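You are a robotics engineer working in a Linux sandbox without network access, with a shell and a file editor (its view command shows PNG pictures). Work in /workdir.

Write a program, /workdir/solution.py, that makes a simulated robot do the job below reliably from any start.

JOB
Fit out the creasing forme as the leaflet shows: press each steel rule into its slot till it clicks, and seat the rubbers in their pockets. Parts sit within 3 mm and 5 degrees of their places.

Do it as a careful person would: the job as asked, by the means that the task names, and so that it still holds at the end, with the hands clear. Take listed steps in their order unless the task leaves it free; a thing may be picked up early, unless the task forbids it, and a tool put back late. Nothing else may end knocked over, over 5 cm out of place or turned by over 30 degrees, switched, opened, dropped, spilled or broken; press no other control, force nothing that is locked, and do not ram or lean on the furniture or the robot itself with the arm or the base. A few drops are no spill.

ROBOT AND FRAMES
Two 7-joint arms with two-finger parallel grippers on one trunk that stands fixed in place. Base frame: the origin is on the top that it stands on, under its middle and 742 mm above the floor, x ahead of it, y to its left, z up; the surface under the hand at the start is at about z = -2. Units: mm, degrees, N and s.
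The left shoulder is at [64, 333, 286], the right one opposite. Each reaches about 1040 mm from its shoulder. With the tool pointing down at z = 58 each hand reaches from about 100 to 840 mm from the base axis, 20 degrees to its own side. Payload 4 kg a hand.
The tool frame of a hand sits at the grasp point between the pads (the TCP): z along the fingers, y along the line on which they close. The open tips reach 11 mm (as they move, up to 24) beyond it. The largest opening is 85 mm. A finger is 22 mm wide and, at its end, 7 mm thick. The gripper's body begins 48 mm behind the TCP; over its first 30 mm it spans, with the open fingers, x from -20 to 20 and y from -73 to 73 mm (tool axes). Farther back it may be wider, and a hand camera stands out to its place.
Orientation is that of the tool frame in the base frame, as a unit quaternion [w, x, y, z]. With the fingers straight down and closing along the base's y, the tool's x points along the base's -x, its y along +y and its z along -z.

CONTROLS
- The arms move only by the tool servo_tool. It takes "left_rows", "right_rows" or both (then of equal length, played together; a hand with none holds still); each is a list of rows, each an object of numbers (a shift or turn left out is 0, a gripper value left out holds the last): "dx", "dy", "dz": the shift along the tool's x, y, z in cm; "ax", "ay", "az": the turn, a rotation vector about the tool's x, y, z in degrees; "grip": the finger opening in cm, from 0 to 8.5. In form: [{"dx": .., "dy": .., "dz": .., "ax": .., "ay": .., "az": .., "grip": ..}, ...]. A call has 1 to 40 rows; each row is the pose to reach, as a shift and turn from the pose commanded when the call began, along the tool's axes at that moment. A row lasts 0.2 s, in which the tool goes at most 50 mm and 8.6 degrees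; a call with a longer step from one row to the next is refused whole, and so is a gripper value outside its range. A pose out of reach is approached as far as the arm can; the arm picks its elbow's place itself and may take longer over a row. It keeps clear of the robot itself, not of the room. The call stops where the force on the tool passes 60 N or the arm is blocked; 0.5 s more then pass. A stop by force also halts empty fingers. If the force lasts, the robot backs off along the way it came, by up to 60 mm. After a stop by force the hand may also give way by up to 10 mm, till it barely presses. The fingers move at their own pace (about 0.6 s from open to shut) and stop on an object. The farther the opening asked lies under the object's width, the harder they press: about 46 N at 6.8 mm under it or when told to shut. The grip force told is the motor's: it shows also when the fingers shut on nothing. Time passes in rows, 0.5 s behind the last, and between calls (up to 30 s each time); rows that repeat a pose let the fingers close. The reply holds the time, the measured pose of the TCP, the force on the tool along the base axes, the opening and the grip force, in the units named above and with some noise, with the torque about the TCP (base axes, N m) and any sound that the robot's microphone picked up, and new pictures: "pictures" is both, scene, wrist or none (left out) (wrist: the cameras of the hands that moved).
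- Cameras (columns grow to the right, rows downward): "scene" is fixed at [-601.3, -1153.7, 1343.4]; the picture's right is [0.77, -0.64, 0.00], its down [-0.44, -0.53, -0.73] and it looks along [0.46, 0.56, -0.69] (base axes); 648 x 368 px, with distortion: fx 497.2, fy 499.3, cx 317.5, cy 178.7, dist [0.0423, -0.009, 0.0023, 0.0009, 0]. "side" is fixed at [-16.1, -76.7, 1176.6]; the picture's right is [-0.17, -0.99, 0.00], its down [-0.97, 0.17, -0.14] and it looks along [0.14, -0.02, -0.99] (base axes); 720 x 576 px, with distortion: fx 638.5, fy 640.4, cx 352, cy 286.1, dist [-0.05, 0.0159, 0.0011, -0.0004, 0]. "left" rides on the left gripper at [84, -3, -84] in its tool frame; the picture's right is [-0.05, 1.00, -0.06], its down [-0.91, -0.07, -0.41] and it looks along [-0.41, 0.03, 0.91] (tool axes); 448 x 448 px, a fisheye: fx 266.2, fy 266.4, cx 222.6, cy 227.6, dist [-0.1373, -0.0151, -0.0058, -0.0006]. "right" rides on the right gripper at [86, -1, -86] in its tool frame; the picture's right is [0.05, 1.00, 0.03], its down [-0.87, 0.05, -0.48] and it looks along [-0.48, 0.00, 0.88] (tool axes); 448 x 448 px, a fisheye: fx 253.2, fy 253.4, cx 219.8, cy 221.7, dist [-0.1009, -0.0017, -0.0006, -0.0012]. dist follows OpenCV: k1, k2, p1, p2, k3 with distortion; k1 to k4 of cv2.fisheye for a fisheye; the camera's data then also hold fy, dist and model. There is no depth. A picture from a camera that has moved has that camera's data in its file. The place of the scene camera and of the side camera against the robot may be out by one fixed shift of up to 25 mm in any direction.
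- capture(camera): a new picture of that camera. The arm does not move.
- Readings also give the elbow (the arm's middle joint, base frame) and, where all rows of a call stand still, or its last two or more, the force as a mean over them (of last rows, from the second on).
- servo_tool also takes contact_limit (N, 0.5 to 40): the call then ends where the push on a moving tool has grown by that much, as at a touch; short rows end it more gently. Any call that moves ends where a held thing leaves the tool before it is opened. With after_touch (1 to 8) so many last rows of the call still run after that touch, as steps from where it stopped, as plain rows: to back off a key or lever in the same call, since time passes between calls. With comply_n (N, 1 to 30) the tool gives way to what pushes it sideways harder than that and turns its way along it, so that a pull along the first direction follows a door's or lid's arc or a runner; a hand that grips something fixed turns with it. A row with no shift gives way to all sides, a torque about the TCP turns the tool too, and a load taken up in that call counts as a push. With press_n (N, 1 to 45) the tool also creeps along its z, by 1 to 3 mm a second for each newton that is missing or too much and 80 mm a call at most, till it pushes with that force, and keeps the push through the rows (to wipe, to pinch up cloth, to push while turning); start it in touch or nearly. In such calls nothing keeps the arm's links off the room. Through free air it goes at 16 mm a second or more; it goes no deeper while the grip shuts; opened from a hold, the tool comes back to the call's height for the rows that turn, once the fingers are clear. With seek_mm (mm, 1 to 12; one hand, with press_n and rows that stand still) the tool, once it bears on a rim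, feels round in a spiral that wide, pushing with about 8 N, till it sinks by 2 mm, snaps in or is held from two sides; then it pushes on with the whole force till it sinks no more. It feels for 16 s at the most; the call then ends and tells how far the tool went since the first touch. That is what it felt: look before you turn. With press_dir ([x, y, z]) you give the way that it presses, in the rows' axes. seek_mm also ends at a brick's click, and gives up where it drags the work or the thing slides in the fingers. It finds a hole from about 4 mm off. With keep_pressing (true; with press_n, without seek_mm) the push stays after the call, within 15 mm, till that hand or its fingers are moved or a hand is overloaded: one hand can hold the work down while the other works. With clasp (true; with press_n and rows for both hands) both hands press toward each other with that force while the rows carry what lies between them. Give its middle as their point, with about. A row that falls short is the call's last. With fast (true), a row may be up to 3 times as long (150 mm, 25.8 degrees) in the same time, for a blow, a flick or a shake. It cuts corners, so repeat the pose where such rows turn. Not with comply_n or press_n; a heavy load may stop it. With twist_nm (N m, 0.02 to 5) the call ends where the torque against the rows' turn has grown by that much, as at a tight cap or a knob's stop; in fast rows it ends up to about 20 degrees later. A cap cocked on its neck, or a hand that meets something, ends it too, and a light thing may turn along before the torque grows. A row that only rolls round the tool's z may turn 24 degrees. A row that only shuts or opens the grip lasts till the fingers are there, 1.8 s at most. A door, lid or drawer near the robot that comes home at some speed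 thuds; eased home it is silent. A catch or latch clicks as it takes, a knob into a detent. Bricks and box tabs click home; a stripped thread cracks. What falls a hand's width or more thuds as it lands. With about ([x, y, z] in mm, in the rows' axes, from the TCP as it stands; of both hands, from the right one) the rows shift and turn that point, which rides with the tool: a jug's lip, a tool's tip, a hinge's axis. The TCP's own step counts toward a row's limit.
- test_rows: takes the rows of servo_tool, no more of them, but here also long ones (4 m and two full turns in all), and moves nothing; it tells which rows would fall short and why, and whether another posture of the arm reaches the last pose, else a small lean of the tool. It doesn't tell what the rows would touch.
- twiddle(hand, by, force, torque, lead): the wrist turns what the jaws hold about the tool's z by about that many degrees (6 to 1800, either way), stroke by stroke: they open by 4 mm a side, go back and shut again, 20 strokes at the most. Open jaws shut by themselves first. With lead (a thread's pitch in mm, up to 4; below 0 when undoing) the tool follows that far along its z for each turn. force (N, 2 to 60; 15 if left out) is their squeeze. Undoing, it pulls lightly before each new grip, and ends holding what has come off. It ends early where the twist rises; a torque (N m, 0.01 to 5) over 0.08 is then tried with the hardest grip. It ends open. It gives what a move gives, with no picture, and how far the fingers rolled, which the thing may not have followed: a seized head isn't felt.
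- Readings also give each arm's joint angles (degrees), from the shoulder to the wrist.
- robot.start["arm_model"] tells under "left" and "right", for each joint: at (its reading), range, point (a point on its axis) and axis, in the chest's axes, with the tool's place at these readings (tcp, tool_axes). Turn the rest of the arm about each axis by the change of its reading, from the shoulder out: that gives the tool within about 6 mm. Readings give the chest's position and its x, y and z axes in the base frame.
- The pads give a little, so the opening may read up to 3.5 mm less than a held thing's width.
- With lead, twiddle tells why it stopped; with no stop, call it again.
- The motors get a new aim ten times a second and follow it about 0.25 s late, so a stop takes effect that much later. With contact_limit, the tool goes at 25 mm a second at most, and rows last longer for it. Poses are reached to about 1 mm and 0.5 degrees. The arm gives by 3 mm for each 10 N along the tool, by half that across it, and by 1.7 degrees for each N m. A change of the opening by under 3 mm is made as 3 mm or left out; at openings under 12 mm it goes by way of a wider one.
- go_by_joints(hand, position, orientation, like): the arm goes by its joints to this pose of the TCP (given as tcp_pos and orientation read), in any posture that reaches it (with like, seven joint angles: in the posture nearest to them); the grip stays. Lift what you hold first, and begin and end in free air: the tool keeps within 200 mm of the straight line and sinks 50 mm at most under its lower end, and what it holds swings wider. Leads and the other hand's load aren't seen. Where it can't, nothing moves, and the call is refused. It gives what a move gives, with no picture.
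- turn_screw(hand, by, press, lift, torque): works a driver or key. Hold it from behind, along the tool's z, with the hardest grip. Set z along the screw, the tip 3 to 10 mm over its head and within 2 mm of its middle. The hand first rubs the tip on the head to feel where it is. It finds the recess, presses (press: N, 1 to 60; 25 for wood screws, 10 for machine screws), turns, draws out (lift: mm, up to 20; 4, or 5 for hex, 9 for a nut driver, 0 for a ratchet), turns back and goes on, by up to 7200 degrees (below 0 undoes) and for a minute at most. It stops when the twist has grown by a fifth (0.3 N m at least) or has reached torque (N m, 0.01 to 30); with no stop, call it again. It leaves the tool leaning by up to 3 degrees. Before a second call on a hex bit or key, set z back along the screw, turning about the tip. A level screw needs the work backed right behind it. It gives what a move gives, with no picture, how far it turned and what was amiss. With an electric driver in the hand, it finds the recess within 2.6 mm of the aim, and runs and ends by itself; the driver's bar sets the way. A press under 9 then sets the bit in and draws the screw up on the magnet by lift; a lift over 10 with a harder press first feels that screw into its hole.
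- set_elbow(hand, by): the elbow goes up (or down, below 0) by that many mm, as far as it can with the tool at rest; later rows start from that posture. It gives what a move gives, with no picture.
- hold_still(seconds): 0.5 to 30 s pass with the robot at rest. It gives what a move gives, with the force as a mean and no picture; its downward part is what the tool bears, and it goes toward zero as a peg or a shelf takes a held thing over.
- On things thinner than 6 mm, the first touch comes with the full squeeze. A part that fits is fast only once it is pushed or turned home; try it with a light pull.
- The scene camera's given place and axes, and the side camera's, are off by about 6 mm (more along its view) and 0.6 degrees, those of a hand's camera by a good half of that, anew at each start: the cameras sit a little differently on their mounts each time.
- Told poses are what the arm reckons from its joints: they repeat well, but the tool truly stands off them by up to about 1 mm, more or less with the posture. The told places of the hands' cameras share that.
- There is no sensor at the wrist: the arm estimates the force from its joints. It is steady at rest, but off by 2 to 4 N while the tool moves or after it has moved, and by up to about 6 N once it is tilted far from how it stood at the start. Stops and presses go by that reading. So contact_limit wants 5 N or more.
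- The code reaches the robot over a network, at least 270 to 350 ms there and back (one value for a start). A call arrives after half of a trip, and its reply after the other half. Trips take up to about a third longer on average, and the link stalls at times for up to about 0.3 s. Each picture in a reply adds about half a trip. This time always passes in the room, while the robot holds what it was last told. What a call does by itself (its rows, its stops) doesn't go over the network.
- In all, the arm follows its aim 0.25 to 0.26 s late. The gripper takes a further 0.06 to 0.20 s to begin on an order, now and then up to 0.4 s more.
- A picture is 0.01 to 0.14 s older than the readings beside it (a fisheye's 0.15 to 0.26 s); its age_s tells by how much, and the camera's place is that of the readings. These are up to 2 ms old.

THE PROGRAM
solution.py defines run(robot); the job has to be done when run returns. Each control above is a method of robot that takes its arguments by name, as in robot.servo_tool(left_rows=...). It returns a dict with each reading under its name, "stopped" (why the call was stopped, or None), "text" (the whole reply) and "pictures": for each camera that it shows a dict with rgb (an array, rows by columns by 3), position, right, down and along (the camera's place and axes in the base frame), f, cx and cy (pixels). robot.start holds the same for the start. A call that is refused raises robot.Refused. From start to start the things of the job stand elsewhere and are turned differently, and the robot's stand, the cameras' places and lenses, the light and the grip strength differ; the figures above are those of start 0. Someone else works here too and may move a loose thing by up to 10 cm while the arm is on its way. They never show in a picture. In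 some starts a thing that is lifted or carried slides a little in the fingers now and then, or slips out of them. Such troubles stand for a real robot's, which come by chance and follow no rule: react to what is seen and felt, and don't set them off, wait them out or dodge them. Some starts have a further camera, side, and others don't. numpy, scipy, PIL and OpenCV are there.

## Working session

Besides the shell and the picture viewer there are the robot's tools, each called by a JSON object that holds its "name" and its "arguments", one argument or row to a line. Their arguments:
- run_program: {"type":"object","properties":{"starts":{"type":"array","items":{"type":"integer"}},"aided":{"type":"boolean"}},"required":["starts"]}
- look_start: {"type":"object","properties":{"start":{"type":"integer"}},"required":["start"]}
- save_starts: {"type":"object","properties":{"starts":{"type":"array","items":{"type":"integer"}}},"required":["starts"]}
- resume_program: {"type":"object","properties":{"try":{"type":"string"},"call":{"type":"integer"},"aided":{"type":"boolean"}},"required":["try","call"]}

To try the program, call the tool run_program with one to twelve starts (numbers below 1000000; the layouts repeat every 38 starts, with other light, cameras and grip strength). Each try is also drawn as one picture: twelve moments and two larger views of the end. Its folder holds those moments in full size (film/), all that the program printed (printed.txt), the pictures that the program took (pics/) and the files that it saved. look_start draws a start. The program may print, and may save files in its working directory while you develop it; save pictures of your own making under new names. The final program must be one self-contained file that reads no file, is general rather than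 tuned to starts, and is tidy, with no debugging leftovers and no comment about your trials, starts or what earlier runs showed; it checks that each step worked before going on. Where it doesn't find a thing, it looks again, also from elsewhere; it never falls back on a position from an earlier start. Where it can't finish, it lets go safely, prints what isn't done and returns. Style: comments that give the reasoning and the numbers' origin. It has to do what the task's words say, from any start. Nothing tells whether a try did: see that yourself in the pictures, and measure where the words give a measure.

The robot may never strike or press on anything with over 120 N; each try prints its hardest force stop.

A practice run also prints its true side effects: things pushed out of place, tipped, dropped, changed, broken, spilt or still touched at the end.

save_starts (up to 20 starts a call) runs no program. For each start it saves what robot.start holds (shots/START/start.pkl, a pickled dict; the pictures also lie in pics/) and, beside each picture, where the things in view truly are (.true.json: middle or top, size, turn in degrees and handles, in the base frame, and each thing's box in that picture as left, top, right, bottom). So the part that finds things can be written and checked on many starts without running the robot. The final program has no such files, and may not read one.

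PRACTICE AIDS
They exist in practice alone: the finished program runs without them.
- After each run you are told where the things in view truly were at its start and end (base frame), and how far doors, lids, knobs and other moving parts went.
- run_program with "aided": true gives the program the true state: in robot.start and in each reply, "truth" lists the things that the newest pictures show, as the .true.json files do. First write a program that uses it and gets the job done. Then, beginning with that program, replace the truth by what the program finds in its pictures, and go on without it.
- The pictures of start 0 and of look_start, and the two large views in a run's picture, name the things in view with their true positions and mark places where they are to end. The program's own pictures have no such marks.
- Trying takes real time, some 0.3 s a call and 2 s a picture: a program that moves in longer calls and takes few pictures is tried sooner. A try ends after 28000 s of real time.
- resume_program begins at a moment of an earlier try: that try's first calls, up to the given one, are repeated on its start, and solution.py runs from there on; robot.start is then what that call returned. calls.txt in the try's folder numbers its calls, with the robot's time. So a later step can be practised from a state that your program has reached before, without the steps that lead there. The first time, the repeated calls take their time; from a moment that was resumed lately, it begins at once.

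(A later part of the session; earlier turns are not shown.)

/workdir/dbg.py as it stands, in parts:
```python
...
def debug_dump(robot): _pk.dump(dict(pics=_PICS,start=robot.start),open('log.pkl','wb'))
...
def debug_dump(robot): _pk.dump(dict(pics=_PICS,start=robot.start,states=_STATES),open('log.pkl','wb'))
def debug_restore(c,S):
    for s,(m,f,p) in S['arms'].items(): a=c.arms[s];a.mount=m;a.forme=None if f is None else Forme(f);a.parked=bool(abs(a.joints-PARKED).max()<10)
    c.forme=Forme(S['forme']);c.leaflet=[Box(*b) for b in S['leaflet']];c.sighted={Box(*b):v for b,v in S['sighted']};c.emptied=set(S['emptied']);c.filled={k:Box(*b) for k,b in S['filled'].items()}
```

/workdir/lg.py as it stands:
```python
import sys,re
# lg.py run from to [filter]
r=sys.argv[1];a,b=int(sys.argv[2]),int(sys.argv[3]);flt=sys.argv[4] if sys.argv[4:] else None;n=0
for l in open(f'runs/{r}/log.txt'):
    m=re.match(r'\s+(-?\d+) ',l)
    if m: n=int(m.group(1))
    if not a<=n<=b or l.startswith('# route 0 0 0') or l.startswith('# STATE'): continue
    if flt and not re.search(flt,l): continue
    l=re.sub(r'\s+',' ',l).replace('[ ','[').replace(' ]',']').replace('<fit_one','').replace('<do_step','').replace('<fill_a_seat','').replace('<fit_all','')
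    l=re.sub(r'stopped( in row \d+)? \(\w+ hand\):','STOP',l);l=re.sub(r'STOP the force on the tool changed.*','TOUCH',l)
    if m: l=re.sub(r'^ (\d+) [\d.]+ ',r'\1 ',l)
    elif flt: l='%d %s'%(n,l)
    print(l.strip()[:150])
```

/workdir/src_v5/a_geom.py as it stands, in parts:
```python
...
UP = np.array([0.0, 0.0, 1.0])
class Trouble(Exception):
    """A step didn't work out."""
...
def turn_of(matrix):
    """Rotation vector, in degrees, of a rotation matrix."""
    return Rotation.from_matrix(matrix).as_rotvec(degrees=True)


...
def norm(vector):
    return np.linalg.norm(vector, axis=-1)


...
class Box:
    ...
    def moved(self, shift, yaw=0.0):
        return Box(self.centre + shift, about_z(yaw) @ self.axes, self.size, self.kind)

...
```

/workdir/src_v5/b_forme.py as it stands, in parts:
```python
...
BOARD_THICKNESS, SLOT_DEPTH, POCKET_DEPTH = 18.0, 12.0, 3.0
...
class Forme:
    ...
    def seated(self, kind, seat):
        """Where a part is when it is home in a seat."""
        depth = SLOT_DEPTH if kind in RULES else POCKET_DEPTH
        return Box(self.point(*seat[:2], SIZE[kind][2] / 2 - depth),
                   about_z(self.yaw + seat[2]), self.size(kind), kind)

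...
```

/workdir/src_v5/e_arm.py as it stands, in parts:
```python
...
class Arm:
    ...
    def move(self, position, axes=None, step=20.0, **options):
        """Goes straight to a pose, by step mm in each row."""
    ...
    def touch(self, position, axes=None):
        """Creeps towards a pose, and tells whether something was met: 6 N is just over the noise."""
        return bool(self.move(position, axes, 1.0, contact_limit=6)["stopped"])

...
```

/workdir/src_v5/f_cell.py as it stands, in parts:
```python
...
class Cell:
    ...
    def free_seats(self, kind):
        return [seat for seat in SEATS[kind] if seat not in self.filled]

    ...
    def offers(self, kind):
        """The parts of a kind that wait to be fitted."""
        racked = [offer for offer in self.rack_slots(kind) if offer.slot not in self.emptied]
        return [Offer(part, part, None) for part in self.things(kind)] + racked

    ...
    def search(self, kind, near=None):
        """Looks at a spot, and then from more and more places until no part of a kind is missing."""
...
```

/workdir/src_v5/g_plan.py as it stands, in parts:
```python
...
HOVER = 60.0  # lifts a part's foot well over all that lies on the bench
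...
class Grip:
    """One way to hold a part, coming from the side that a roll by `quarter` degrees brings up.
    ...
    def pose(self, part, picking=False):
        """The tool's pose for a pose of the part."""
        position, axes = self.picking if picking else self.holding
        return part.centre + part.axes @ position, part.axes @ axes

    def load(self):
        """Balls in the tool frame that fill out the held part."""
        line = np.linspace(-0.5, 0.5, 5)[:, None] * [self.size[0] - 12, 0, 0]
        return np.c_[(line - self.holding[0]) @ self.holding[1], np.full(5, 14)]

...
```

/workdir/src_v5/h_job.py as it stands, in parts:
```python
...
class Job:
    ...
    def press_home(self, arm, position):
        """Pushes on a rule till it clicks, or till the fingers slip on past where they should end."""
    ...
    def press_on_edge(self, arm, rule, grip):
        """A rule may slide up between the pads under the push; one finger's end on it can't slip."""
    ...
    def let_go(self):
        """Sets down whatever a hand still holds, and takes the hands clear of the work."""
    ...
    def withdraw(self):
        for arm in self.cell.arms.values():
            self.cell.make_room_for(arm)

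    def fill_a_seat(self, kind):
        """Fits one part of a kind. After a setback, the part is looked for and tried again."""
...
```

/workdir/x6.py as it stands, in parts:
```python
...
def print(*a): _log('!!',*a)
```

```bash
cd /workdir && cat > solution.py <<'E'
def run(robot):
    r = robot.start
    print({k: r.get(k) for k in ("left_tcp_pos", "left_ft_force", "left_finger_gap", "heard", "stopped")})
    for cam in ("right", "left"):
        for t in robot.capture(camera=cam).get("truth", []):
            if "short" in t["name"]:
                print(cam, {k: t[k] for k in t if k not in ("box", "name")})
    raise SystemExit("probe only")
E
sed -n '/def search/,/def inspect/p' src/f_cell.py | head -120; sed -n '/def record/,/def /p' src/f_cell.py; sed -n 55,110p src/c3_strays.py
```

```text
    def search(self, kind, near=None):
        """Looks at a spot, and then from more and more places until no part of a kind is missing."""
        look_closely = self.look_for_rule if kind in RULES else self.look_for_rubber
        if near is not None:
            self.last_seen[kind] = np.r_[near[:2], self.forme.table]
            look_closely(kind, near)
        middle = self.last_seen.get(kind, self.forme.origin)
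        # A close look covers 130 mm all round, so at this spacing every part is whole in one of them.
        mesh = (160 * (i * heading(0) + j * heading(60)) for i in range(-8, 9) for j in range(-8, 9))
        spots = [middle + step for step in sorted(mesh, key=norm) if self.is_on_bench(middle + step)]
        first = 0 if near is None else 7  # that spot and the ring round it
        for spot in spots[1:first]:
            if self.lacks(kind):
                look_closely(kind, spot)
        for arm, place in itertools.product(self.ready_arms(middle), FURTHER_LOOKS + FIRST_LOOKS):
            if self.lacks(kind):
                self.take_in(arm, self.look_over(arm, [place]))
        for spot in spots[first:]:
            if self.lacks(kind):
                look_closely(kind, spot)

    def stands_proud(self, kind, seat):
        """Whether a rubber is felt to rest on its pocket's rim, which lifts its top by 1.5 mm or more."""
        for arm in self.ready_arms(self.filled[seat].centre):
            home = arm.forme.seated(kind, seat)
            try:
                rise = self.feel_height(arm, [np.r_[home.centre[:2], home.top]], home.yaw)
                debug("FELT", seat, rise)
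                return rise > 1.3
            except (Trouble, self.robot.Refused):
                arm.back_off()
        return False

    def inspect_rubbers(self):
    def record(self, arm, box, places=frozenset(), coarseness=0.0):
        """Adds a sighting, by default a close and sure one. The finest one gives the pose."""
        box = box.moved((self.forme.table - arm.forme.table) * UP)
        for old in [old for old in self.sighted if old.kind == box.kind]:
            if norm(old.centre - box.centre) < 11:
                old_places, old_coarseness = self.sighted.pop(old)
                places = places | old_places
                if old_coarseness < coarseness:
                    box, coarseness = old, old_coarseness
        if self.is_on_bench(box.centre):
            self.sighted[box] = places, coarseness

    def forget(self, kind):
    sides = np.nan_to_num(contrast / (contrast + 2)).reshape(-1, 4, len(ALONG_SIDES)).mean(2)
    return (sides.mean(1) + sides.min(1)) / 2


def plate_score(views, size, gap):
    """Rates poses by how well they frame an even grey rectangle, looking a gap (mm) to each side.

    Steel mirrors the room, so it has no colour of its own; on the bench it's only a little duller.
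    """
    length, _, width = size
    spots = []
    for out, across, sign in itertools.product((-gap, gap), (False, True), (1, -1)):
        for share in ALONG_SIDES:
            spots.append((share * length, sign * (width / 2 + out), 0) if across
                         else (sign * (length / 2 + out), share * width, 0))
    images = [shades(view) for view in views]

    def score(poses):
        points, total = poses[:, None, :3] + np.array(spots) @ face_axes(poses).swapaxes(1, 2), 0
        for view, image in zip(views, images):
            inner, outer = np.split(view.sample(points, image), 2, axis=1)
            own = inner.mean(1, keepdims=True)
            contrast = norm(outer - inner) / (norm(inner - own).mean(1, keepdims=True) + 0.02)
            grey = (own[:, 0, 1] < 0.25) & (abs(own[:, 0, 2]) < 0.3)
            total += grey * all_sides(contrast)
        return total / len(views)
    return score


def fit_plate(views, kind, size, guesses, loose):
    """The flat rule near the best of some poses, and its score."""
    spread = np.array([2, 2, 3 * loose, 4, 5 * loose, 10 * loose])
    pose = narrow_in(plate_score(views, size, 3.5), guesses, spread, 100)[0]
    pose, score = narrow_in(plate_score(views, size, 1.6), pose[None], spread / 2, 40)
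    debug("plate", pose, score)
    axes = face_axes(pose)
    # The notch marks a long rule's foot. The others look alike both ways, so only the click tells.
    spots = pose[:3] + np.array([(0, 7, 0), (0, -7, 0), (13, 0, 0), (-13, 0, 0)]) @ axes.T
    colours = np.array([view.sample(spots, shades(view)) for view in views])
    odd = np.nansum(norm(colours[:, :2] - colours[:, 2:].mean(1, keepdims=True)), 0)
    foot_first = turn([90 if odd[0] > odd[1] else -90, 0, 0])
    return Box(pose[:3] - axes[:, 2], axes @ foot_first, size, kind).levelled(), score


def glints(view, known):
    """Thin lines, apart from the known rules, that are bright and grey or else cool against wood."""
    soft = cv2.GaussianBlur(view.rgb, (0, 0), 0.7)
    logs, disc = np.log(soft + 15), cv2.getStructuringElement(cv2.MORPH_ELLIPSE, (9, 9))
    bright = cv2.morphologyEx(logs, cv2.MORPH_TOPHAT, disc).max(-1) * (warmth(soft) < 0.15)
    cool = cv2.morphologyEx(logs[..., 2] - logs[..., 0], cv2.MORPH_TOPHAT, disc)
    dark = cv2.morphologyEx(logs[..., 2], cv2.MORPH_BLACKHAT, disc)  # an empty slot is cool too
    lines = np.maximum(bright, cool - dark)
    for rule in known:
        edge = rule.centre + np.linspace([-0.5, 0, 0.5], [0.5, 0, 0.5], 20) * rule.size @ rule.axes.T
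        cv2.polylines(lines, [np.int32(view.pixels(edge[view.pixels(edge)[:, 0] > 0]).round())], False, 0, 5)
    return lines / (lines + 0.25)
```

{"name": "resume_program", "arguments": {
  "try": "035_start30",
  "call": 328,
  "aided": true
}}

```text
start 30: the program crashed; ended at 825 s after 2 calls; force stops 0; side effects: none; picture: runs/037_start30/film.png
truly, at the start (base frame, mm): ejection rubber middle [168.0, 279.0, 3.0], turned -158.0 degrees; ejection rubber middle [455.0, -491.0, 3.0], turned 101.0 degrees; ejection rubber middle [495.0, -164.0, 3.0], turned -177.0 degrees; ejection rubber middle [327.0, 309.0, 3.0], turned 23.0 degrees; ejection rubber middle [115.0, -70.0, 3.0], turned 111.0 degrees; ejection rubber middle [441.0, 111.0, 3.0], turned 75.0 degrees; long creasing rule middle [297.0, 240.0, 14.0], turned 66.0 degrees; long creasing rule middle [283.0, 208.0, 14.0], turned 66.0 degrees; long creasing rule middle [269.0, 176.0, 14.0], turned 66.0 degrees; long creasing rule middle [255.0, 144.0, 14.0], turned 66.0 degrees; medium creasing rule middle [223.0, -349.0, 14.0], turned 47.0 degrees; medium creasing rule middle [250.0, -374.0, 14.0], turned 47.0 degrees; medium creasing rule middle [277.0, -399.0, 14.0], turned 47.0 degrees; medium creasing rule middle [305.0, -425.0, 14.0], turned 47.0 degrees; short creasing rule middle [163.0, -414.0, 14.0], turned 47.0 degrees; short creasing rule middle [190.0, -439.0, 14.0], turned 47.0 degrees
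truly, at the end (base frame, mm): ejection rubber middle [168.0, 279.0, 3.0], turned -158.0 degrees; ejection rubber middle [455.0, -491.0, 3.0], turned 101.0 degrees; ejection rubber middle [495.0, -164.0, 3.0], turned -177.0 degrees; ejection rubber middle [327.0, 309.0, 3.0], turned 23.0 degrees; ejection rubber middle [115.0, -70.0, 3.0], turned 111.0 degrees; ejection rubber middle [441.0, 111.0, 3.0], turned 75.0 degrees; long creasing rule middle [357.0, 27.0, 13.0], turned 88.0 degrees; long creasing rule middle [354.0, -48.0, 13.0], turned 88.0 degrees; long creasing rule middle [352.0, -97.0, 13.0], turned 88.0 degrees; long creasing rule middle [349.0, -171.0, 13.0], turned -92.0 degrees; medium creasing rule middle [250.0, -130.0, 13.0], turned 88.0 degrees; medium creasing rule middle [456.0, -14.0, 13.0], turned 88.0 degrees; medium creasing rule middle [299.0, -132.0, 13.0], turned 88.0 degrees; medium creasing rule middle [407.0, -13.0, 13.0], turned 88.0 degrees; short creasing rule middle [302.0, -70.0, 13.0], turned -92.0 degrees; short creasing rule middle [405.0, -73.0, 19.0], turned 87.0 degrees
{'left_tcp_pos': [156.7, 713.1, 453.1], 'left_ft_force': [-1.8, 2.4, 1.1], 'left_finger_gap': 0.0, 'heard': None, 'stopped': None}
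right {'centre': [302.0, -70.0, 13.0], 'size': [41.0, 2.0, 24.0], 'yaw': -92.0, 'tilt': 0, 'foot_top_z': [1.0, 25.0]}
right {'centre': [405.0, -73.0, 19.0], 'size': [41.0, 2.0, 24.0], 'yaw': 87.0, 'tilt': 16, 'foot_top_z': [1.0, 36.0]}
left {'centre': [302.0, -70.0, 13.0], 'size': [41.0, 2.0, 24.0], 'yaw': -92.0, 'tilt': 0, 'foot_top_z': [1.0, 25.0]}
left {'centre': [405.0, -73.0, 19.0], 'size': [41.0, 2.0, 24.0], 'yaw': 87.0, 'tilt': 16, 'foot_top_z': [1.0, 36.0]}
probe only
```

```bash
cd /workdir && cp solution.py probe35.py && cp final_035.py solution.py
```

```text
(no output)
```

```bash
cd /workdir && md5sum solution.py final_035.py && python3 - <<'E'
import glob,re
for f in sorted(glob.glob("runs/03[0-6]_*/log.txt")):
    L=open(f).read().split("\n"); kind=None; ev=None
    for l in L:
        m=re.match(r"# SHORT (\w+) (\S+) (\S+)",l)
        if m: kind=(m.group(1),round(float(m.group(2)),1),round(float(m.group(3)),1))
        z=re.search(r"\[\s*(\S+)\s+(\S+)\s+([-\d.]+)\s*\]",l)
        if "settle<press_on_edge" in l: ev=dict(z0=float(z.group(3))-12,zs=[],snap=False,n=l.split()[0])
        elif ev and ("touch<press_on_edge" in l or "press_home" in l):
            ev["zs"].append(round(float(z.group(3))-ev["z0"],1)); ev["snap"]|="snap" in l
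        elif ev and "move<press_on_edge" in l:
            print(f[5:-8],ev["n"],kind,"SNAP" if ev["snap"] else "none",ev["zs"]); ev=None
E
sed -n 126,176p src/h_job.py; sed -n '/def look_for_rule/,/def look_for_rubber\|def search/p' src/f_cell.py
```

```text
6218e3b60bf53506e81c5c17f1a8083f  solution.py
6218e3b60bf53506e81c5c17f1a8083f  final_035.py
031_start20 285 ('short', 11.2, 3.1) SNAP [7.9, 1.3, -0.1, 0.4, 0.4]
032_start22 636 ('medium', 2.0, 2.0) none [0.8, 1.0, -0.2, -0.3, -0.4, -0.5, -0.3, 0.1, -0.2, 0.4, 0.4]
032_start22 941 ('short', -0.7, -0.7) none [1.4, 0.1, -0.7, -4.4, -4.4, -4.4]
032_start22 1164 ('short', 10.0, -0.4) none [1.2, 0.7, 0.3, 0.2, 0.1, 0.0, 0.1, -0.2, -0.2, -0.9, -1.0]
032_start23 578 ('medium', 0.8, 0.8) none [0.6, -0.4, -0.8, -1.0, -1.1, -1.3, -1.4, -1.8, -1.6, 0.3, 0.3]
032_start23 706 ('medium', -0.1, -0.1) none [0.0, -0.6, -0.8, -0.8, -0.9, -0.9, -1.0, -1.0, -1.0, -0.2, -0.2]
032_start23 829 ('short', 1.1, 1.1) none [0.9, 0.8, 0.3, 0.3, 0.2, 0.2, 0.1, 0.1, 0.1, 0.2, 0.1]
032_start24 496 ('medium', 0.7, 0.7) none [-0.1, -1.9, -6.6, -6.6, -6.5]
032_start24 671 ('medium', 13.4, 5.5) SNAP [1.8, -1.3, 0.2, 0.2]
032_start24 816 ('short', 11.7, 0.3) none [0.9, 0.5, 0.1, 0.0, 0.0, -0.1, -0.1, -0.1, -0.2, 0.4, 0.4]
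032_start24 942 ('short', 0.6, 0.6) none [0.1, -0.6, -6.4, -6.4, -6.4]
032_start24 1042 ('short', 11.3, 0.8) SNAP [1.4, -0.1, 0.2, 0.2]
032_start25 867 ('short', 10.8, 0.5) none [1.5, 0.8, 0.1, -1.5, -2.1, -4.8, -5.2, -5.2]
032_start25 1051 ('short', 10.1, 0.3) none [1.2, 0.7, 0.5, 0.4, 0.3, 0.3, 0.3, 0.2, 0.2, 0.9, 0.8]
034_start42 327 ('short', 11.3, -0.3) none [0.8, -0.2, -6.0, -5.9, -5.9]
034_start61 210 ('medium', 0.6, 0.6) none [0.6, -1.2, -6.1, -6.0, -6.0]
036_start30 310 ('short', 11.5, 2.7) SNAP [5.0, 0.4, 1.0, 1.0]
        cell, kind = self.cell, grip.kind
        found = arm.holds and easiest_seat(cell, arm, grip, arm.joints)
        if not found:
            raise Trouble("a part can't be brought to a seat")
        _, joints, seat, flip = found
        arm.travel(joints)
        # The arm's own error changes with its posture, so the forme is measured again from here.
        forme = arm.forme.fitted(arm.look(), [0.4, 0.4, 0.01, 0.1, 1e-4], (2, 1.5), cell.filled)
        home = forme.seated(kind, seat)
        debug("SEAT", seat, home.centre - arm.forme.seated(kind, seat).centre)
        position, axes = grip.pose(home.moved(0, flip).rolled(grip.quarter))
        depth = forme.scale * (SLOT_DEPTH if kind in RULES else POCKET_DEPTH)
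        arm.settle(position + (depth + 6) * UP, axes, contact_limit=10)
        arm.clicked = False
        arm.touch(position - 3 * UP, axes)
        # A part may have slid down in the fingers, so sinking also tells that it has gone in.
        first = proud = arm.position[2] - position[2]
        for width in (4, 8):
            if arm.holds and proud > 0.45 * depth and first - proud < 0.5 * depth:
                arm.press(12, seek_mm=width)
                proud = arm.position[2] - position[2]
        debug("SHORT", kind, first, proud, (arm.position - position) @ axes)
        entered = proud < 0.7 * depth or first - proud > 0.5 * depth
        if not arm.holds or kind in RULES and not entered:
            raise Trouble("a part didn't get into its seat")
        if kind in RULES:
            self.press_home(arm, position)
        else:
            arm.press(12)
            arm.ease()
        arm.release(grip.width + (12 if kind in RULES else 5))
        if kind in RULES and not arm.clicked:
            self.press_on_edge(arm, home.moved(0, flip), grip)
        if kind in RULES and not arm.clicked:
            cell.record(arm, home.rolled(180))
            raise Trouble("a rule doesn't click, so it is taken to be upside down")
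        if not entered:
            raise Trouble("a rubber wasn't felt to sink into its pocket")
        cell.filled[seat] = home

    def press_on_edge(self, arm, rule, grip):
        """A rule may slide up between the pads under the push; one finger's end on it can't slip."""
        arm.grip(0)
        top = np.r_[rule.centre[:2], rule.top]
        position, axes = poking(top + 2.5 * rule.axes[:, 1], rule.yaw + grip.yaw, grip.pitch)
        arm.settle(position + 12 * UP, axes, contact_limit=10)
        if arm.touch(position - 4 * UP, axes):
            self.press_home(arm, position)
        arm.move(position + HOVER * UP, axes, 10)

    def set_aside(self, arm, grip):
    def look_for_rule(self, kind, spot, hunch=None):
        """Either the rack was moved, or a rule that has left it is neither fitted nor in sight.

        A faint or far sighting is only a hunch, until a closer look bears it out.
        """
        arm, views = self.look_round(spot, 190 if hunch else 220)
        if not views:
            return
        self.take_in(arm, views, [spot_racks])
        racked = len(SEATS[kind]) - sum(slot[0] == kind for slot in self.emptied)
        if racked + len(self.things(kind)) >= len(self.free_seats(kind)):
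            return
        known = [offer.part for other in RULES for offer in self.offers(other)]
        known += [part for part in self.filled.values() if part.kind in RULES]
        slots = [offer.part for offer in self.rack_slots(kind) if offer.slot in self.emptied]
        slots += [arm.forme.seated(kind, seat) for seat in self.free_seats(kind)]
        rule, sureness = fallen_rule(views, arm.forme, kind, spot, known, slots)
        borne_out = hunch and norm(rule.centre - hunch.centre) < 5
        if sureness > (0.85 if borne_out else 1) and norm((rule.centre - spot)[:2]) < 80:
            self.note_fallen(arm, rule)
        elif sureness > 0.75 and not hunch:
            self.look_for_rule(kind, rule.centre, rule)

    def search(self, kind, near=None):
```

```bash
cd /workdir && python3 - <<'E'
p="src/h_job.py"; s=open(p).read()
a='''        arm.move(position + HOVER * UP, axes, 10)

    def set_aside'''
b='''        proud = arm.position[2] - position[2]
        arm.move(position + HOVER * UP, axes, 10)
        # With one corner caught on the slot's end, the edge's middle is half the slot's depth too high.
        if not arm.clicked and proud > SLOT_DEPTH / 4:
            raise Trouble("a rule is caught askew in its slot")

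    def set_aside'''
assert s.count(a)==1; s=s.replace(a,b)
a='''"a rule doesn't click, so it is taken to be upside down"'''
b='''"a rule is right down without a click, so it is taken to be upside down"'''
assert s.count(a)==1; s=s.replace(a,b)
open(p,"w").write(s)
E
cat xb.sh; ls x*.py; grep -l debug_restore x*.py | head -3; grep -n "debug_state\|debug_dump" src/*.py; tail -25 src/h_job.py; grep -n "STATE" runs/036_start30/log.txt | tr '\n' ' '; sed -n '/^def fallen_rule/,/^# ----/p' src/c3_strays.py; sed -n '/def note_fallen/,/def look_/p' src/f_cell.py
```

```text
cat src/a_geom.py dbg.py src/[b-z]*.py state.py $1 > solution.py; python3 -m py_compile solution.py
x1.py
x2.py
x3.py
x4.py
x5.py
x6.py
x7.py
x8.py
x1.py
x2.py
x3.py
src/h_job.py:221:        debug_state(cell)
src/h_job.py:303:    debug_dump(robot)
        cell = self.cell
        cell.survey()
        for _ in range(len(SEATS) + 4):
            kinds = [kind for kind in RULES + RUBBERS if cell.free_seats(kind)]
            if not kinds:
                return
            cell.search(kinds[0])
            while cell.free_seats(kinds[0]):
                self.fill_a_seat(kinds[0])
            if kinds[0] in RUBBERS:
                cell.inspect_rubbers()


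def run(robot):
    job = Job(robot)
    for stage in (job.fit_all, job.let_go, job.withdraw):
        try:
            stage()
        except Exception as trouble:  # whatever it is, the hands still have to let go
            print(f"Stopped: {trouble}.")
            debug(__import__("traceback").format_exc())
    left = {kind: len(job.cell.free_seats(kind)) for kind in SEATS}
    undone = ", ".join(f"{count} x {NAME[kind]}" for kind, count in left.items() if count)
    print(f"Not done: {undone}." if undone else "All rules are clicked in and all rubbers seated.")
    debug_dump(robot)
75:# STATE 45 99:# STATE 62 122:# STATE 78 145:# STATE 94 168:# STATE 110 191:# STATE 126 214:# STATE 142 244:# STATE 164 267:# STATE 180 293:# STATE 197 316:# STATE 213 340:# STATE 230 393:# STATE 267 420:# STATE 286 456:# STATE 315 479:# STATE 331 502:# STATE 347 538:# STATE 375 614:# STATE 421 639:# STATE 439 def fallen_rule(views, forme, kind, near, known, slots):
    """The likeliest rule within 13 cm of a spot, and its score as a share of a sure one's.

    It lies, leans or stands on anything there, maybe in one of the slots, and isn't a known one.
    """
    chance = np.random.default_rng(0)
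    guesses = chance.uniform([-130, -130, 0, 0, 0, 0], [130, 130, 30, 180, 0, 0], (150000, 6))
    guesses[:, :3] += [*near[:2], forme.table]
    size = forme.size(kind)
    best, score = fit_plate(views, kind, size, guesses, True)
    sureness = score / PLATE_SEEN
    slots = [(*box.centre[:2], box.top, box.yaw, 0, 0) for box in slots]
    for stance, tip in ((size, 0), (size[::-1], 90)):  # on a long edge, or on an end
        if sureness > 1:
            break
        tops = np.vstack([guesses + [0, 0, stance[2] - 6, 0, 0, 0], *slots])
        rule, score = fit_upright(views, kind, stance, tops, True, known)
        if score / UPRIGHT_SEEN > sureness and -12 < rule.bottom - forme.table < 27:
            best, sureness = Box(rule.centre, rule.axes @ turn([0, tip, 0]), size, kind), score / UPRIGHT_SEEN
    return best, sureness


def refit(view, thing, screens):
    """A rack or loose part where one picture shows it, close to its known place; else None."""
    lying = thing.resting()
    if thing.kind not in RULES:
        seen, share = fit_outline([view], thing, screens)
        debug("SEEN", seen.centre - thing.centre, seen.yaw - thing.yaw, share, 0)
        return seen if share > 0.55 else None
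    if lying.axes[2, 2] < 0.7:  # on its end
        return None
    top = lying.centre + lying.axes[:, 2] * lying.size[2] / 2
    pose = np.r_[top, Rotation.from_matrix(lying.axes).as_euler("ZYX", True)]
    fit, enough = (fit_upright, UPRIGHT_SEEN) if lying.size[2] > lying.size[1] else (fit_plate, PLATE_SEEN)
    seen, score = fit([view], thing.kind, thing.size, pose[None], False)
    if score <= enough:
        return None
    return thing.moved(seen.centre - thing.centre, wrap(seen.yaw - thing.yaw, 180))
    def note_fallen(self, arm, part):
        """Cameras are poor at height, so a part that seems close to its support is put on it."""
        tops = [box.top for box in arm.forme.boxes() + self.racks() if box.is_under(part.centre)]
        gap = max(tops, default=arm.forme.table) - part.bottom
        self.record(arm, part.moved(gap * UP if abs(gap) < 5 else 0))

    def note_rubber(self, arm, rubber):
        """A rubber that was seen closely is either done, well within the job's limits, or loose."""
        for seat in self.free_seats(rubber.kind):
            home = arm.forme.seated(rubber.kind, seat)
            if is_home(rubber, home):
                self.filled[seat] = home
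                return
        self.note_fallen(arm, rubber)

    def look_for_rubber(self, kind, spot, may_follow=True):
```

```bash
cd /workdir && grep -n "askew\|right down" src/h_job.py && python3 - <<'E'
import pickle,numpy as np
S=pickle.load(open("runs/036_start30/log.pkl","rb"))["states"]
s=S[286]
print(s["emptied"],list(s["filled"]),S[315]["emptied"]-s["emptied"])
open("state.py","w").write("_S=_pk.loads(%r)\n"%pickle.dumps(s))
E
cat > x9.py <<'E'

def run(robot):
    job=Job(robot); c=job.cell; debug_restore(c,_S)
    c.emptied|={o.slot for o in c.offers("short")}
    arm=c.arms["left"]; plain=job.fit_one; first=[True]; offers=c.offers
    home=arm.forme.seated("short",(50,24,90))
    def fit_one(kind):
        if not first: return plain(kind)
        first.clear(); job.arm=arm
        grip=Grip(home,0,180,20,0,0,12)
        flip=min((0,180),key=lambda f:norm(turn_of(grip.pose(home.moved(0,f))[1].T@arm.axes)))
        job.press_on_edge(arm,home.moved(0,flip),grip)
        print("clicked",arm.clicked)
        c.filled[(50,24,90)]=home
    job.fit_one=fit_one
    c.offers=lambda kind: [1] if first else offers(kind)
    job.fill_a_seat("short"); job.let_go(); job.withdraw()
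    print("done",c.free_seats("short")); debug_dump(robot)
E
sh xb.sh x9.py
```

```text
161:            raise Trouble("a rule is right down without a click, so it is taken to be upside down")
178:            raise Trouble("a rule is caught askew in its slot")
{('medium', 1), ('long', 3), ('medium', 0), ('long', 2), ('medium', 3), ('short', 5), ('long', 1), ('short', 4), ('short', 7), ('medium', 2), ('long', 0)} [(0, 120, 0), (0, 48, 0), (0, 0, 0), (0, -72, 0), (-50, -36, 90), (50, 84, 90), (98, 84, 90), (-98, -36, 90), (50, -96, 90), (-50, -96, 90), (-50, 24, 90)] {('short', 6)}
```

{"name": "resume_program", "arguments": {
  "try": "035_start30",
  "call": 309,
  "aided": true
}}

```text
start 30: the program ran to its end; ended at 818 s after 17 calls; force stops 0; side effects: none; picture: runs/038_start30/film.png
truly, at the start (base frame, mm): ejection rubber middle [168.0, 279.0, 3.0], turned -158.0 degrees; ejection rubber middle [455.0, -491.0, 3.0], turned 101.0 degrees; ejection rubber middle [495.0, -164.0, 3.0], turned -177.0 degrees; ejection rubber middle [327.0, 309.0, 3.0], turned 23.0 degrees; ejection rubber middle [115.0, -70.0, 3.0], turned 111.0 degrees; ejection rubber middle [441.0, 111.0, 3.0], turned 75.0 degrees; long creasing rule middle [297.0, 240.0, 14.0], turned 66.0 degrees; long creasing rule middle [283.0, 208.0, 14.0], turned 66.0 degrees; long creasing rule middle [269.0, 176.0, 14.0], turned 66.0 degrees; long creasing rule middle [255.0, 144.0, 14.0], turned 66.0 degrees; medium creasing rule middle [223.0, -349.0, 14.0], turned 47.0 degrees; medium creasing rule middle [250.0, -374.0, 14.0], turned 47.0 degrees; medium creasing rule middle [277.0, -399.0, 14.0], turned 47.0 degrees; medium creasing rule middle [305.0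, -425.0, 14.0], turned 47.0 degrees; short creasing rule middle [163.0, -414.0, 14.0], turned 47.0 degrees; short creasing rule middle [190.0, -439.0, 14.0], turned 47.0 degrees
truly, at the end (base frame, mm): ejection rubber middle [168.0, 279.0, 3.0], turned -158.0 degrees; ejection rubber middle [455.0, -491.0, 3.0], turned 101.0 degrees; ejection rubber middle [495.0, -164.0, 3.0], turned -177.0 degrees; ejection rubber middle [327.0, 309.0, 3.0], turned 23.0 degrees; ejection rubber middle [115.0, -70.0, 3.0], turned 111.0 degrees; ejection rubber middle [441.0, 111.0, 3.0], turned 75.0 degrees; long creasing rule middle [357.0, 27.0, 13.0], turned 88.0 degrees; long creasing rule middle [354.0, -48.0, 13.0], turned 88.0 degrees; long creasing rule middle [352.0, -97.0, 13.0], turned 88.0 degrees; long creasing rule middle [349.0, -171.0, 13.0], turned -92.0 degrees; medium creasing rule middle [250.0, -130.0, 13.0], turned 88.0 degrees; medium creasing rule middle [456.0, -14.0, 13.0], turned 88.0 degrees; medium creasing rule middle [299.0, -132.0, 13.0], turned 88.0 degrees; medium creasing rule middle [407.0, -13.0, 13.0], turned 88.0 degrees; short creasing rule middle [302.0, -70.0, 13.0], turned -92.0 degrees; short creasing rule middle [404.0, -73.0, 19.0], turned 87.0 degrees
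clicked False
done []
```

```bash
cd /workdir && cp final_035.py solution.py; r=$(ls runs | tail -1); echo $r; python3 lg.py $r -2 200 | grep -v "go_by_joints" | cut -c1-130 | head -90
```

```text
038_start30
-1 783.1 l __init__<__init__<__init__ [402.7 -62.7 100.4] y-91.7 t22 g 14.1 0 F [1 2 1]
0 r __init__<__init__<__init__ [156.5 -712.7 452.8] y-75.8 t0 g 85.2 0 F [0 -1 0]
1 l grip<press_on_edge [402.8 -62.8 100.] y-91.6 t22 g 0.0 18 F [1 2 1]
2 l move<settle<press_on_edge [402. -76. 62.2] y-92.1 t20 g 0.0 19 F [0 1 2]
3 l move<touch<press_on_edge [401.8 -75.7 57.2] y-92.1 t20 g 0.0 18 F [-1 1 4] TOUCH
4 l bear<press_home<press_on_edge [401.9 -76.1 56.8] y-92.1 t20 g 0.0 18 F [-3 3 13]
5 l bear<press_home<press_on_edge [402. -75.9 56.6] y-92.3 t20 g 0.0 19 F [-5 5 24]
6 l bear<press_home<press_on_edge [401.9 -75.9 56.5] y-92.4 t21 g 0.0 19 F [-4 5 32]
7 l bear<press_home<press_on_edge [401.9 -75.8 56.4] y-92.4 t21 g 0.0 18 F [-5 6 38]
8 l bear<press_home<press_on_edge [401.9 -75.8 56.2] y-92.5 t21 g 0.0 18 F [-5 4 43]
9 l bear<press_home<press_on_edge [401.9 -75.7 56.1] y-92.5 t21 g 0.0 18 F [-6 5 48]
10 l bear<press_home<press_on_edge [401.9 -75.9 56.] y-92.6 t21 g 0.0 13 F [-5 4 52]
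11 l bear<press_home<press_on_edge [401.9 -75.9 55.9] y-92.7 t21 g 0.0 15 F [-4 3 51]
12 l press<ease<press_home [395.7 -69.8 53.9] y-92.1 t20 g 0.0 18 F [0 -1 0]
13 l bear<press_home<press_on_edge [395.5 -69.7 52.7] y-92.1 t20 g 0.0 18 F [-1 -1 1]
14 l move<press_on_edge [401.3 -76.8 110.7] y-92.1 t20 g 0.0 19 F [-1 0 3]
!! clicked False
15 l move<back_off<let_go [401.1 -76.5 110.4] y-92.1 t20 g 0.0 18 F [-2 1 3]
!! done []
```

```bash
cd /workdir && python3 - <<'E'
p="src/h_job.py"; s=open(p).read()
a='''        if arm.touch(position - 4 * UP, axes):
            self.press_home(arm, position)
        proud = arm.position[2] - position[2]
'''
b='''        met = arm.touch(position - 4 * UP, axes)
        proud = arm.position[2] - position[2]
        if met:
            self.press_home(arm, position)
'''
if a in s: open(p,"w").write(s.replace(a,b))
E
sed -n 166,181p src/h_job.py; sh xb.sh x9.py
```

```text
    def press_on_edge(self, arm, rule, grip):
        """A rule may slide up between the pads under the push; one finger's end on it can't slip."""
        arm.grip(0)
        top = np.r_[rule.centre[:2], rule.top]
        position, axes = poking(top + 2.5 * rule.axes[:, 1], rule.yaw + grip.yaw, grip.pitch)
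        arm.settle(position + 12 * UP, axes, contact_limit=10)
        met = arm.touch(position - 4 * UP, axes)
        proud = arm.position[2] - position[2]
        if met:
            self.press_home(arm, position)
        arm.move(position + HOVER * UP, axes, 10)
        # With one corner caught on the slot's end, the edge's middle is half the slot's depth too high.
        if not arm.clicked and proud > SLOT_DEPTH / 4:
            raise Trouble("a rule is caught askew in its slot")

    def set_aside(self, arm, grip):
```

{"name": "resume_program", "arguments": {
  "try": "035_start30",
  "call": 309,
  "aided": true
}}

```text
start 30: the program ran to its end; ended at 945 s after 70 calls; force stops 0; side effects: none; picture: runs/039_start30/film.png
truly, at the start (base frame, mm): ejection rubber middle [168.0, 279.0, 3.0], turned -158.0 degrees; ejection rubber middle [455.0, -491.0, 3.0], turned 101.0 degrees; ejection rubber middle [495.0, -164.0, 3.0], turned -177.0 degrees; ejection rubber middle [327.0, 309.0, 3.0], turned 23.0 degrees; ejection rubber middle [115.0, -70.0, 3.0], turned 111.0 degrees; ejection rubber middle [441.0, 111.0, 3.0], turned 75.0 degrees; long creasing rule middle [297.0, 240.0, 14.0], turned 66.0 degrees; long creasing rule middle [283.0, 208.0, 14.0], turned 66.0 degrees; long creasing rule middle [269.0, 176.0, 14.0], turned 66.0 degrees; long creasing rule middle [255.0, 144.0, 14.0], turned 66.0 degrees; medium creasing rule middle [223.0, -349.0, 14.0], turned 47.0 degrees; medium creasing rule middle [250.0, -374.0, 14.0], turned 47.0 degrees; medium creasing rule middle [277.0, -399.0, 14.0], turned 47.0 degrees; medium creasing rule middle [305.0, -425.0, 14.0], turned 47.0 degrees; short creasing rule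 middle [163.0, -414.0, 14.0], turned 47.0 degrees; short creasing rule middle [190.0, -439.0, 14.0], turned 47.0 degrees
truly, at the end (base frame, mm): ejection rubber middle [168.0, 279.0, 3.0], turned -158.0 degrees; ejection rubber middle [455.0, -491.0, 3.0], turned 101.0 degrees; ejection rubber middle [495.0, -164.0, 3.0], turned -177.0 degrees; ejection rubber middle [327.0, 309.0, 3.0], turned 23.0 degrees; ejection rubber middle [115.0, -70.0, 3.0], turned 111.0 degrees; ejection rubber middle [441.0, 111.0, 3.0], turned 75.0 degrees; long creasing rule middle [357.0, 27.0, 13.0], turned 88.0 degrees; long creasing rule middle [354.0, -48.0, 13.0], turned 88.0 degrees; long creasing rule middle [352.0, -97.0, 13.0], turned 88.0 degrees; long creasing rule middle [349.0, -171.0, 13.0], turned -92.0 degrees; medium creasing rule middle [250.0, -130.0, 13.0], turned 88.0 degrees; medium creasing rule middle [456.0, -14.0, 13.0], turned 88.0 degrees; medium creasing rule middle [299.0, -132.0, 13.0], turned 88.0 degrees; medium creasing rule middle [407.0, -13.0, 13.0], turned 88.0 degrees; short creasing rule middle [302.0, -70.0, 13.0], turned -92.0 degrees; short creasing rule middle [405.0, -74.0, 13.0], turned 88.0 degrees
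Setback with a short rule: a rule is caught askew in its slot
Setback with a short rule: a part slipped as it was lifted
done []
```

```bash
cd /workdir && cp final_035.py solution.py; r=$(ls runs | tail -1); echo $r; python3 lg.py $r 13 200 | grep -v "go_by_joints" | cut -c1-130 | head -90
```

```text
039_start30
13 l bear<press_home<press_on_edge [395.5 -69.7 52.7] y-92.1 t20 g 0.0 18 F [-1 -1 1]
14 l move<press_on_edge [401.3 -76.8 110.7] y-92.1 t20 g 0.0 19 F [-1 0 3]
!! Setback with a short rule: a rule is caught askew in its slot
15 l move<back_off<let_go [401.1 -76.5 110.4] y-92.1 t20 g 0.0 18 F [-2 1 3]
20 picture 0 look_at<look_round<look_for_rule
22 picture 1 look_at<look_round<look_for_rule
# route 0.2 0.2 0 [20 20]
27 picture 2 look_at<look_round<look_for_rule
# plate [500.8 -116.91 7.14 123.27 -11.84 14.03] 0.24170317
# edge [404.36 -69.85 30.4 87.53 13.02 0.] 0.65942484
# PLAN short right [404.24 -72.55 18.49] [-0.23 0. 0.97] 0 0 0 [0. 0. 27.46] 14.062594768620336
28 r grip<take [292. -67.4 82.1] y-9.4 t45 g 14.4 0 F [-3 1 0]
# route 0.06 0.06 0 [20 20]
33 picture 3 take
# edge [404.11 -69.42 30.4 85.33 13.02 0.] 0.87244093
34 r move<settle<take [404.8 -65.7 62.9] y85.1 t13 g 14.4 0 F [0 1 2]
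35 r move<settle<take [404.3 -65.8 45.5] y85.1 t13 g 14.4 0 F [-1 0 1]
36 r grip<take [404.9 -65.7 45.8] y85.7 t13 g 2.7 18 F [1 -1 1]
37 r move<take [404.5 -65.9 59.8] y85.1 t13 g 0.0 17 F [0 0 -1] STOP the held thing left the tool; the comma
!! Setback with a short rule: a part slipped as it was lifted
38 r move<back_off<let_go [404.5 -66.3 102.6] y85.1 t13 g 0.0 16 F [-1 0 -1]
40 r grip<look_at<look_round [445.7 -113.9 127.1] y134.9 t15 g 85.2 0 F [0 2 1]
41 picture 4 look_at<look_round<look_for_rule
43 picture 5 look_at<look_round<look_for_rule
# route 0.5 0.2 0 [20 20]
48 picture 6 look_at<look_round<look_for_rule
# plate [501.16 -112.52 7.03 44.67 16.69 11.76] 0.24460675
# edge [404.71 -69.98 29.57 89.22 13.55 0.] 0.6607269
# PLAN short right [404.68 -72.79 17.68] [-0.23 0. 0.97] 0 180 10 [3.51 -0. 29.] 14.062594768620336
49 r grip<take [311.8 -11.2 82.2] y-33.1 t45 g 13.5 0 F [-3 1 0]
51 picture 7 take
# edge [405. -69.2 29.57 85.34 13.55 0.] 0.9496721
52 r move<settle<take [404.2 -62.5 61.8] y-90.7 t24 g 13.5 0 F [-1 -1 1]
53 r move<settle<take [405. -63.1 45.3] y-90.7 t24 g 13.5 0 F [-1 0 0]
54 r grip<take [405.1 -63. 45.7] y-90.8 t24 g 2.4 17 F [0 0 1]
55 r move<take [404.7 -62.6 59.2] y-90.7 t24 g 2.1 17 F [0 0 -1]
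56 r move<take [404.4 -62.7 105.5] y-90.7 t24 g 2.1 17 F [0 0 -1]
58 picture 8 put HELD short [-1.48 -0.21 29.49] yaw 0 tilt 2
# SEAT (50, 24, 90) [0.24 -0.16 0.]
59 r move<settle<put [404.8 -71.4 60.4] y-92.1 t10 g 2.1 17 F [-1 0 1]
60 r move<touch<put [404.8 -71.1 42.1] y-92.2 t10 g 2.1 17 F [-2 1 2] TOUCH
# SHORT short 0.02993202224738667 0.02993202224738667 [0.09 0.4 -0.02]
61 r press<ease<press_home [404.8 -71.1 42.1] y-92.2 t10 g 2.1 17 F [-2 0 4]
62 r bear<press_home<put [404.8 -71.1 42.1] y-92.2 t10 g 2.1 16 F [-1 1 2]
63 r grip<release<put [404.8 -71.1 42.] y-92.2 t10 g 14.1 0 F [-2 1 1]
64 r move<release<put [405. -71.4 102.1] y-92.2 t10 g 14.1 0 F [-1 0 0]
65 r move<back_off<let_go [405. -71.3 101.3] y-92.2 t10 g 14.1 0 F [-1 0 0]
# route 0.5 0 0 [20 20]
!! done []
```

```bash
cd /workdir && python3 final.py && python3 -c "import solution" && diff final_035.py solution.py; md5sum solution.py; cp solution.py final_040.py; grep -c -i -E "truth|debug|pickle|open\(" solution.py; (ls runs | sed 's/.*start//'; ls shots) | sort -n | uniq | tr '\n' ' '
```

```text
1986 lines; over 100: 92 over 110: 0 over 120: 0
unused ['_', '__init__', 'run']
1848c1848
<             raise Trouble("a rule doesn't click, so it is taken to be upside down")
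---
>             raise Trouble("a rule is right down without a click, so it is taken to be upside down")
1859c1859,1861
<         if arm.touch(position - 4 * UP, axes):
---
>         met = arm.touch(position - 4 * UP, axes)
>         proud = arm.position[2] - position[2]
>         if met:
1861a1864,1866
>         # With one corner caught on the slot's end, the edge's middle is half the slot's depth too high.
>         if not arm.clicked and proud > SLOT_DEPTH / 4:
>             raise Trouble("a rule is caught askew in its slot")
06acd002425f83eef78a6f0ecad33438  solution.py
1
0 1 2 3 4 5 6 7 8 9 10 11 12 13 14 15 16 17 18 19 20 21 22 23 24 25 26 27 28 29 30 31 32 33 34 35 36 37 38 39 40 41 42 43 44 45 46 47 48 49 50 51 52 54 58 59 61 78 
```

```bash
cd /workdir && grep -n -i -E "truth|debug|pickle|open\(" solution.py; python3 -c "print([s%38 for s in (1001,2002,3003,4004,5005,6006,7007,8008,9009,10010)])"
```

```text
158:        """A side that seems to slope by less than 7 mm and 18 degrees is in truth lying flat."""
[13, 26, 1, 14, 27, 2, 15, 28, 3, 16]
```

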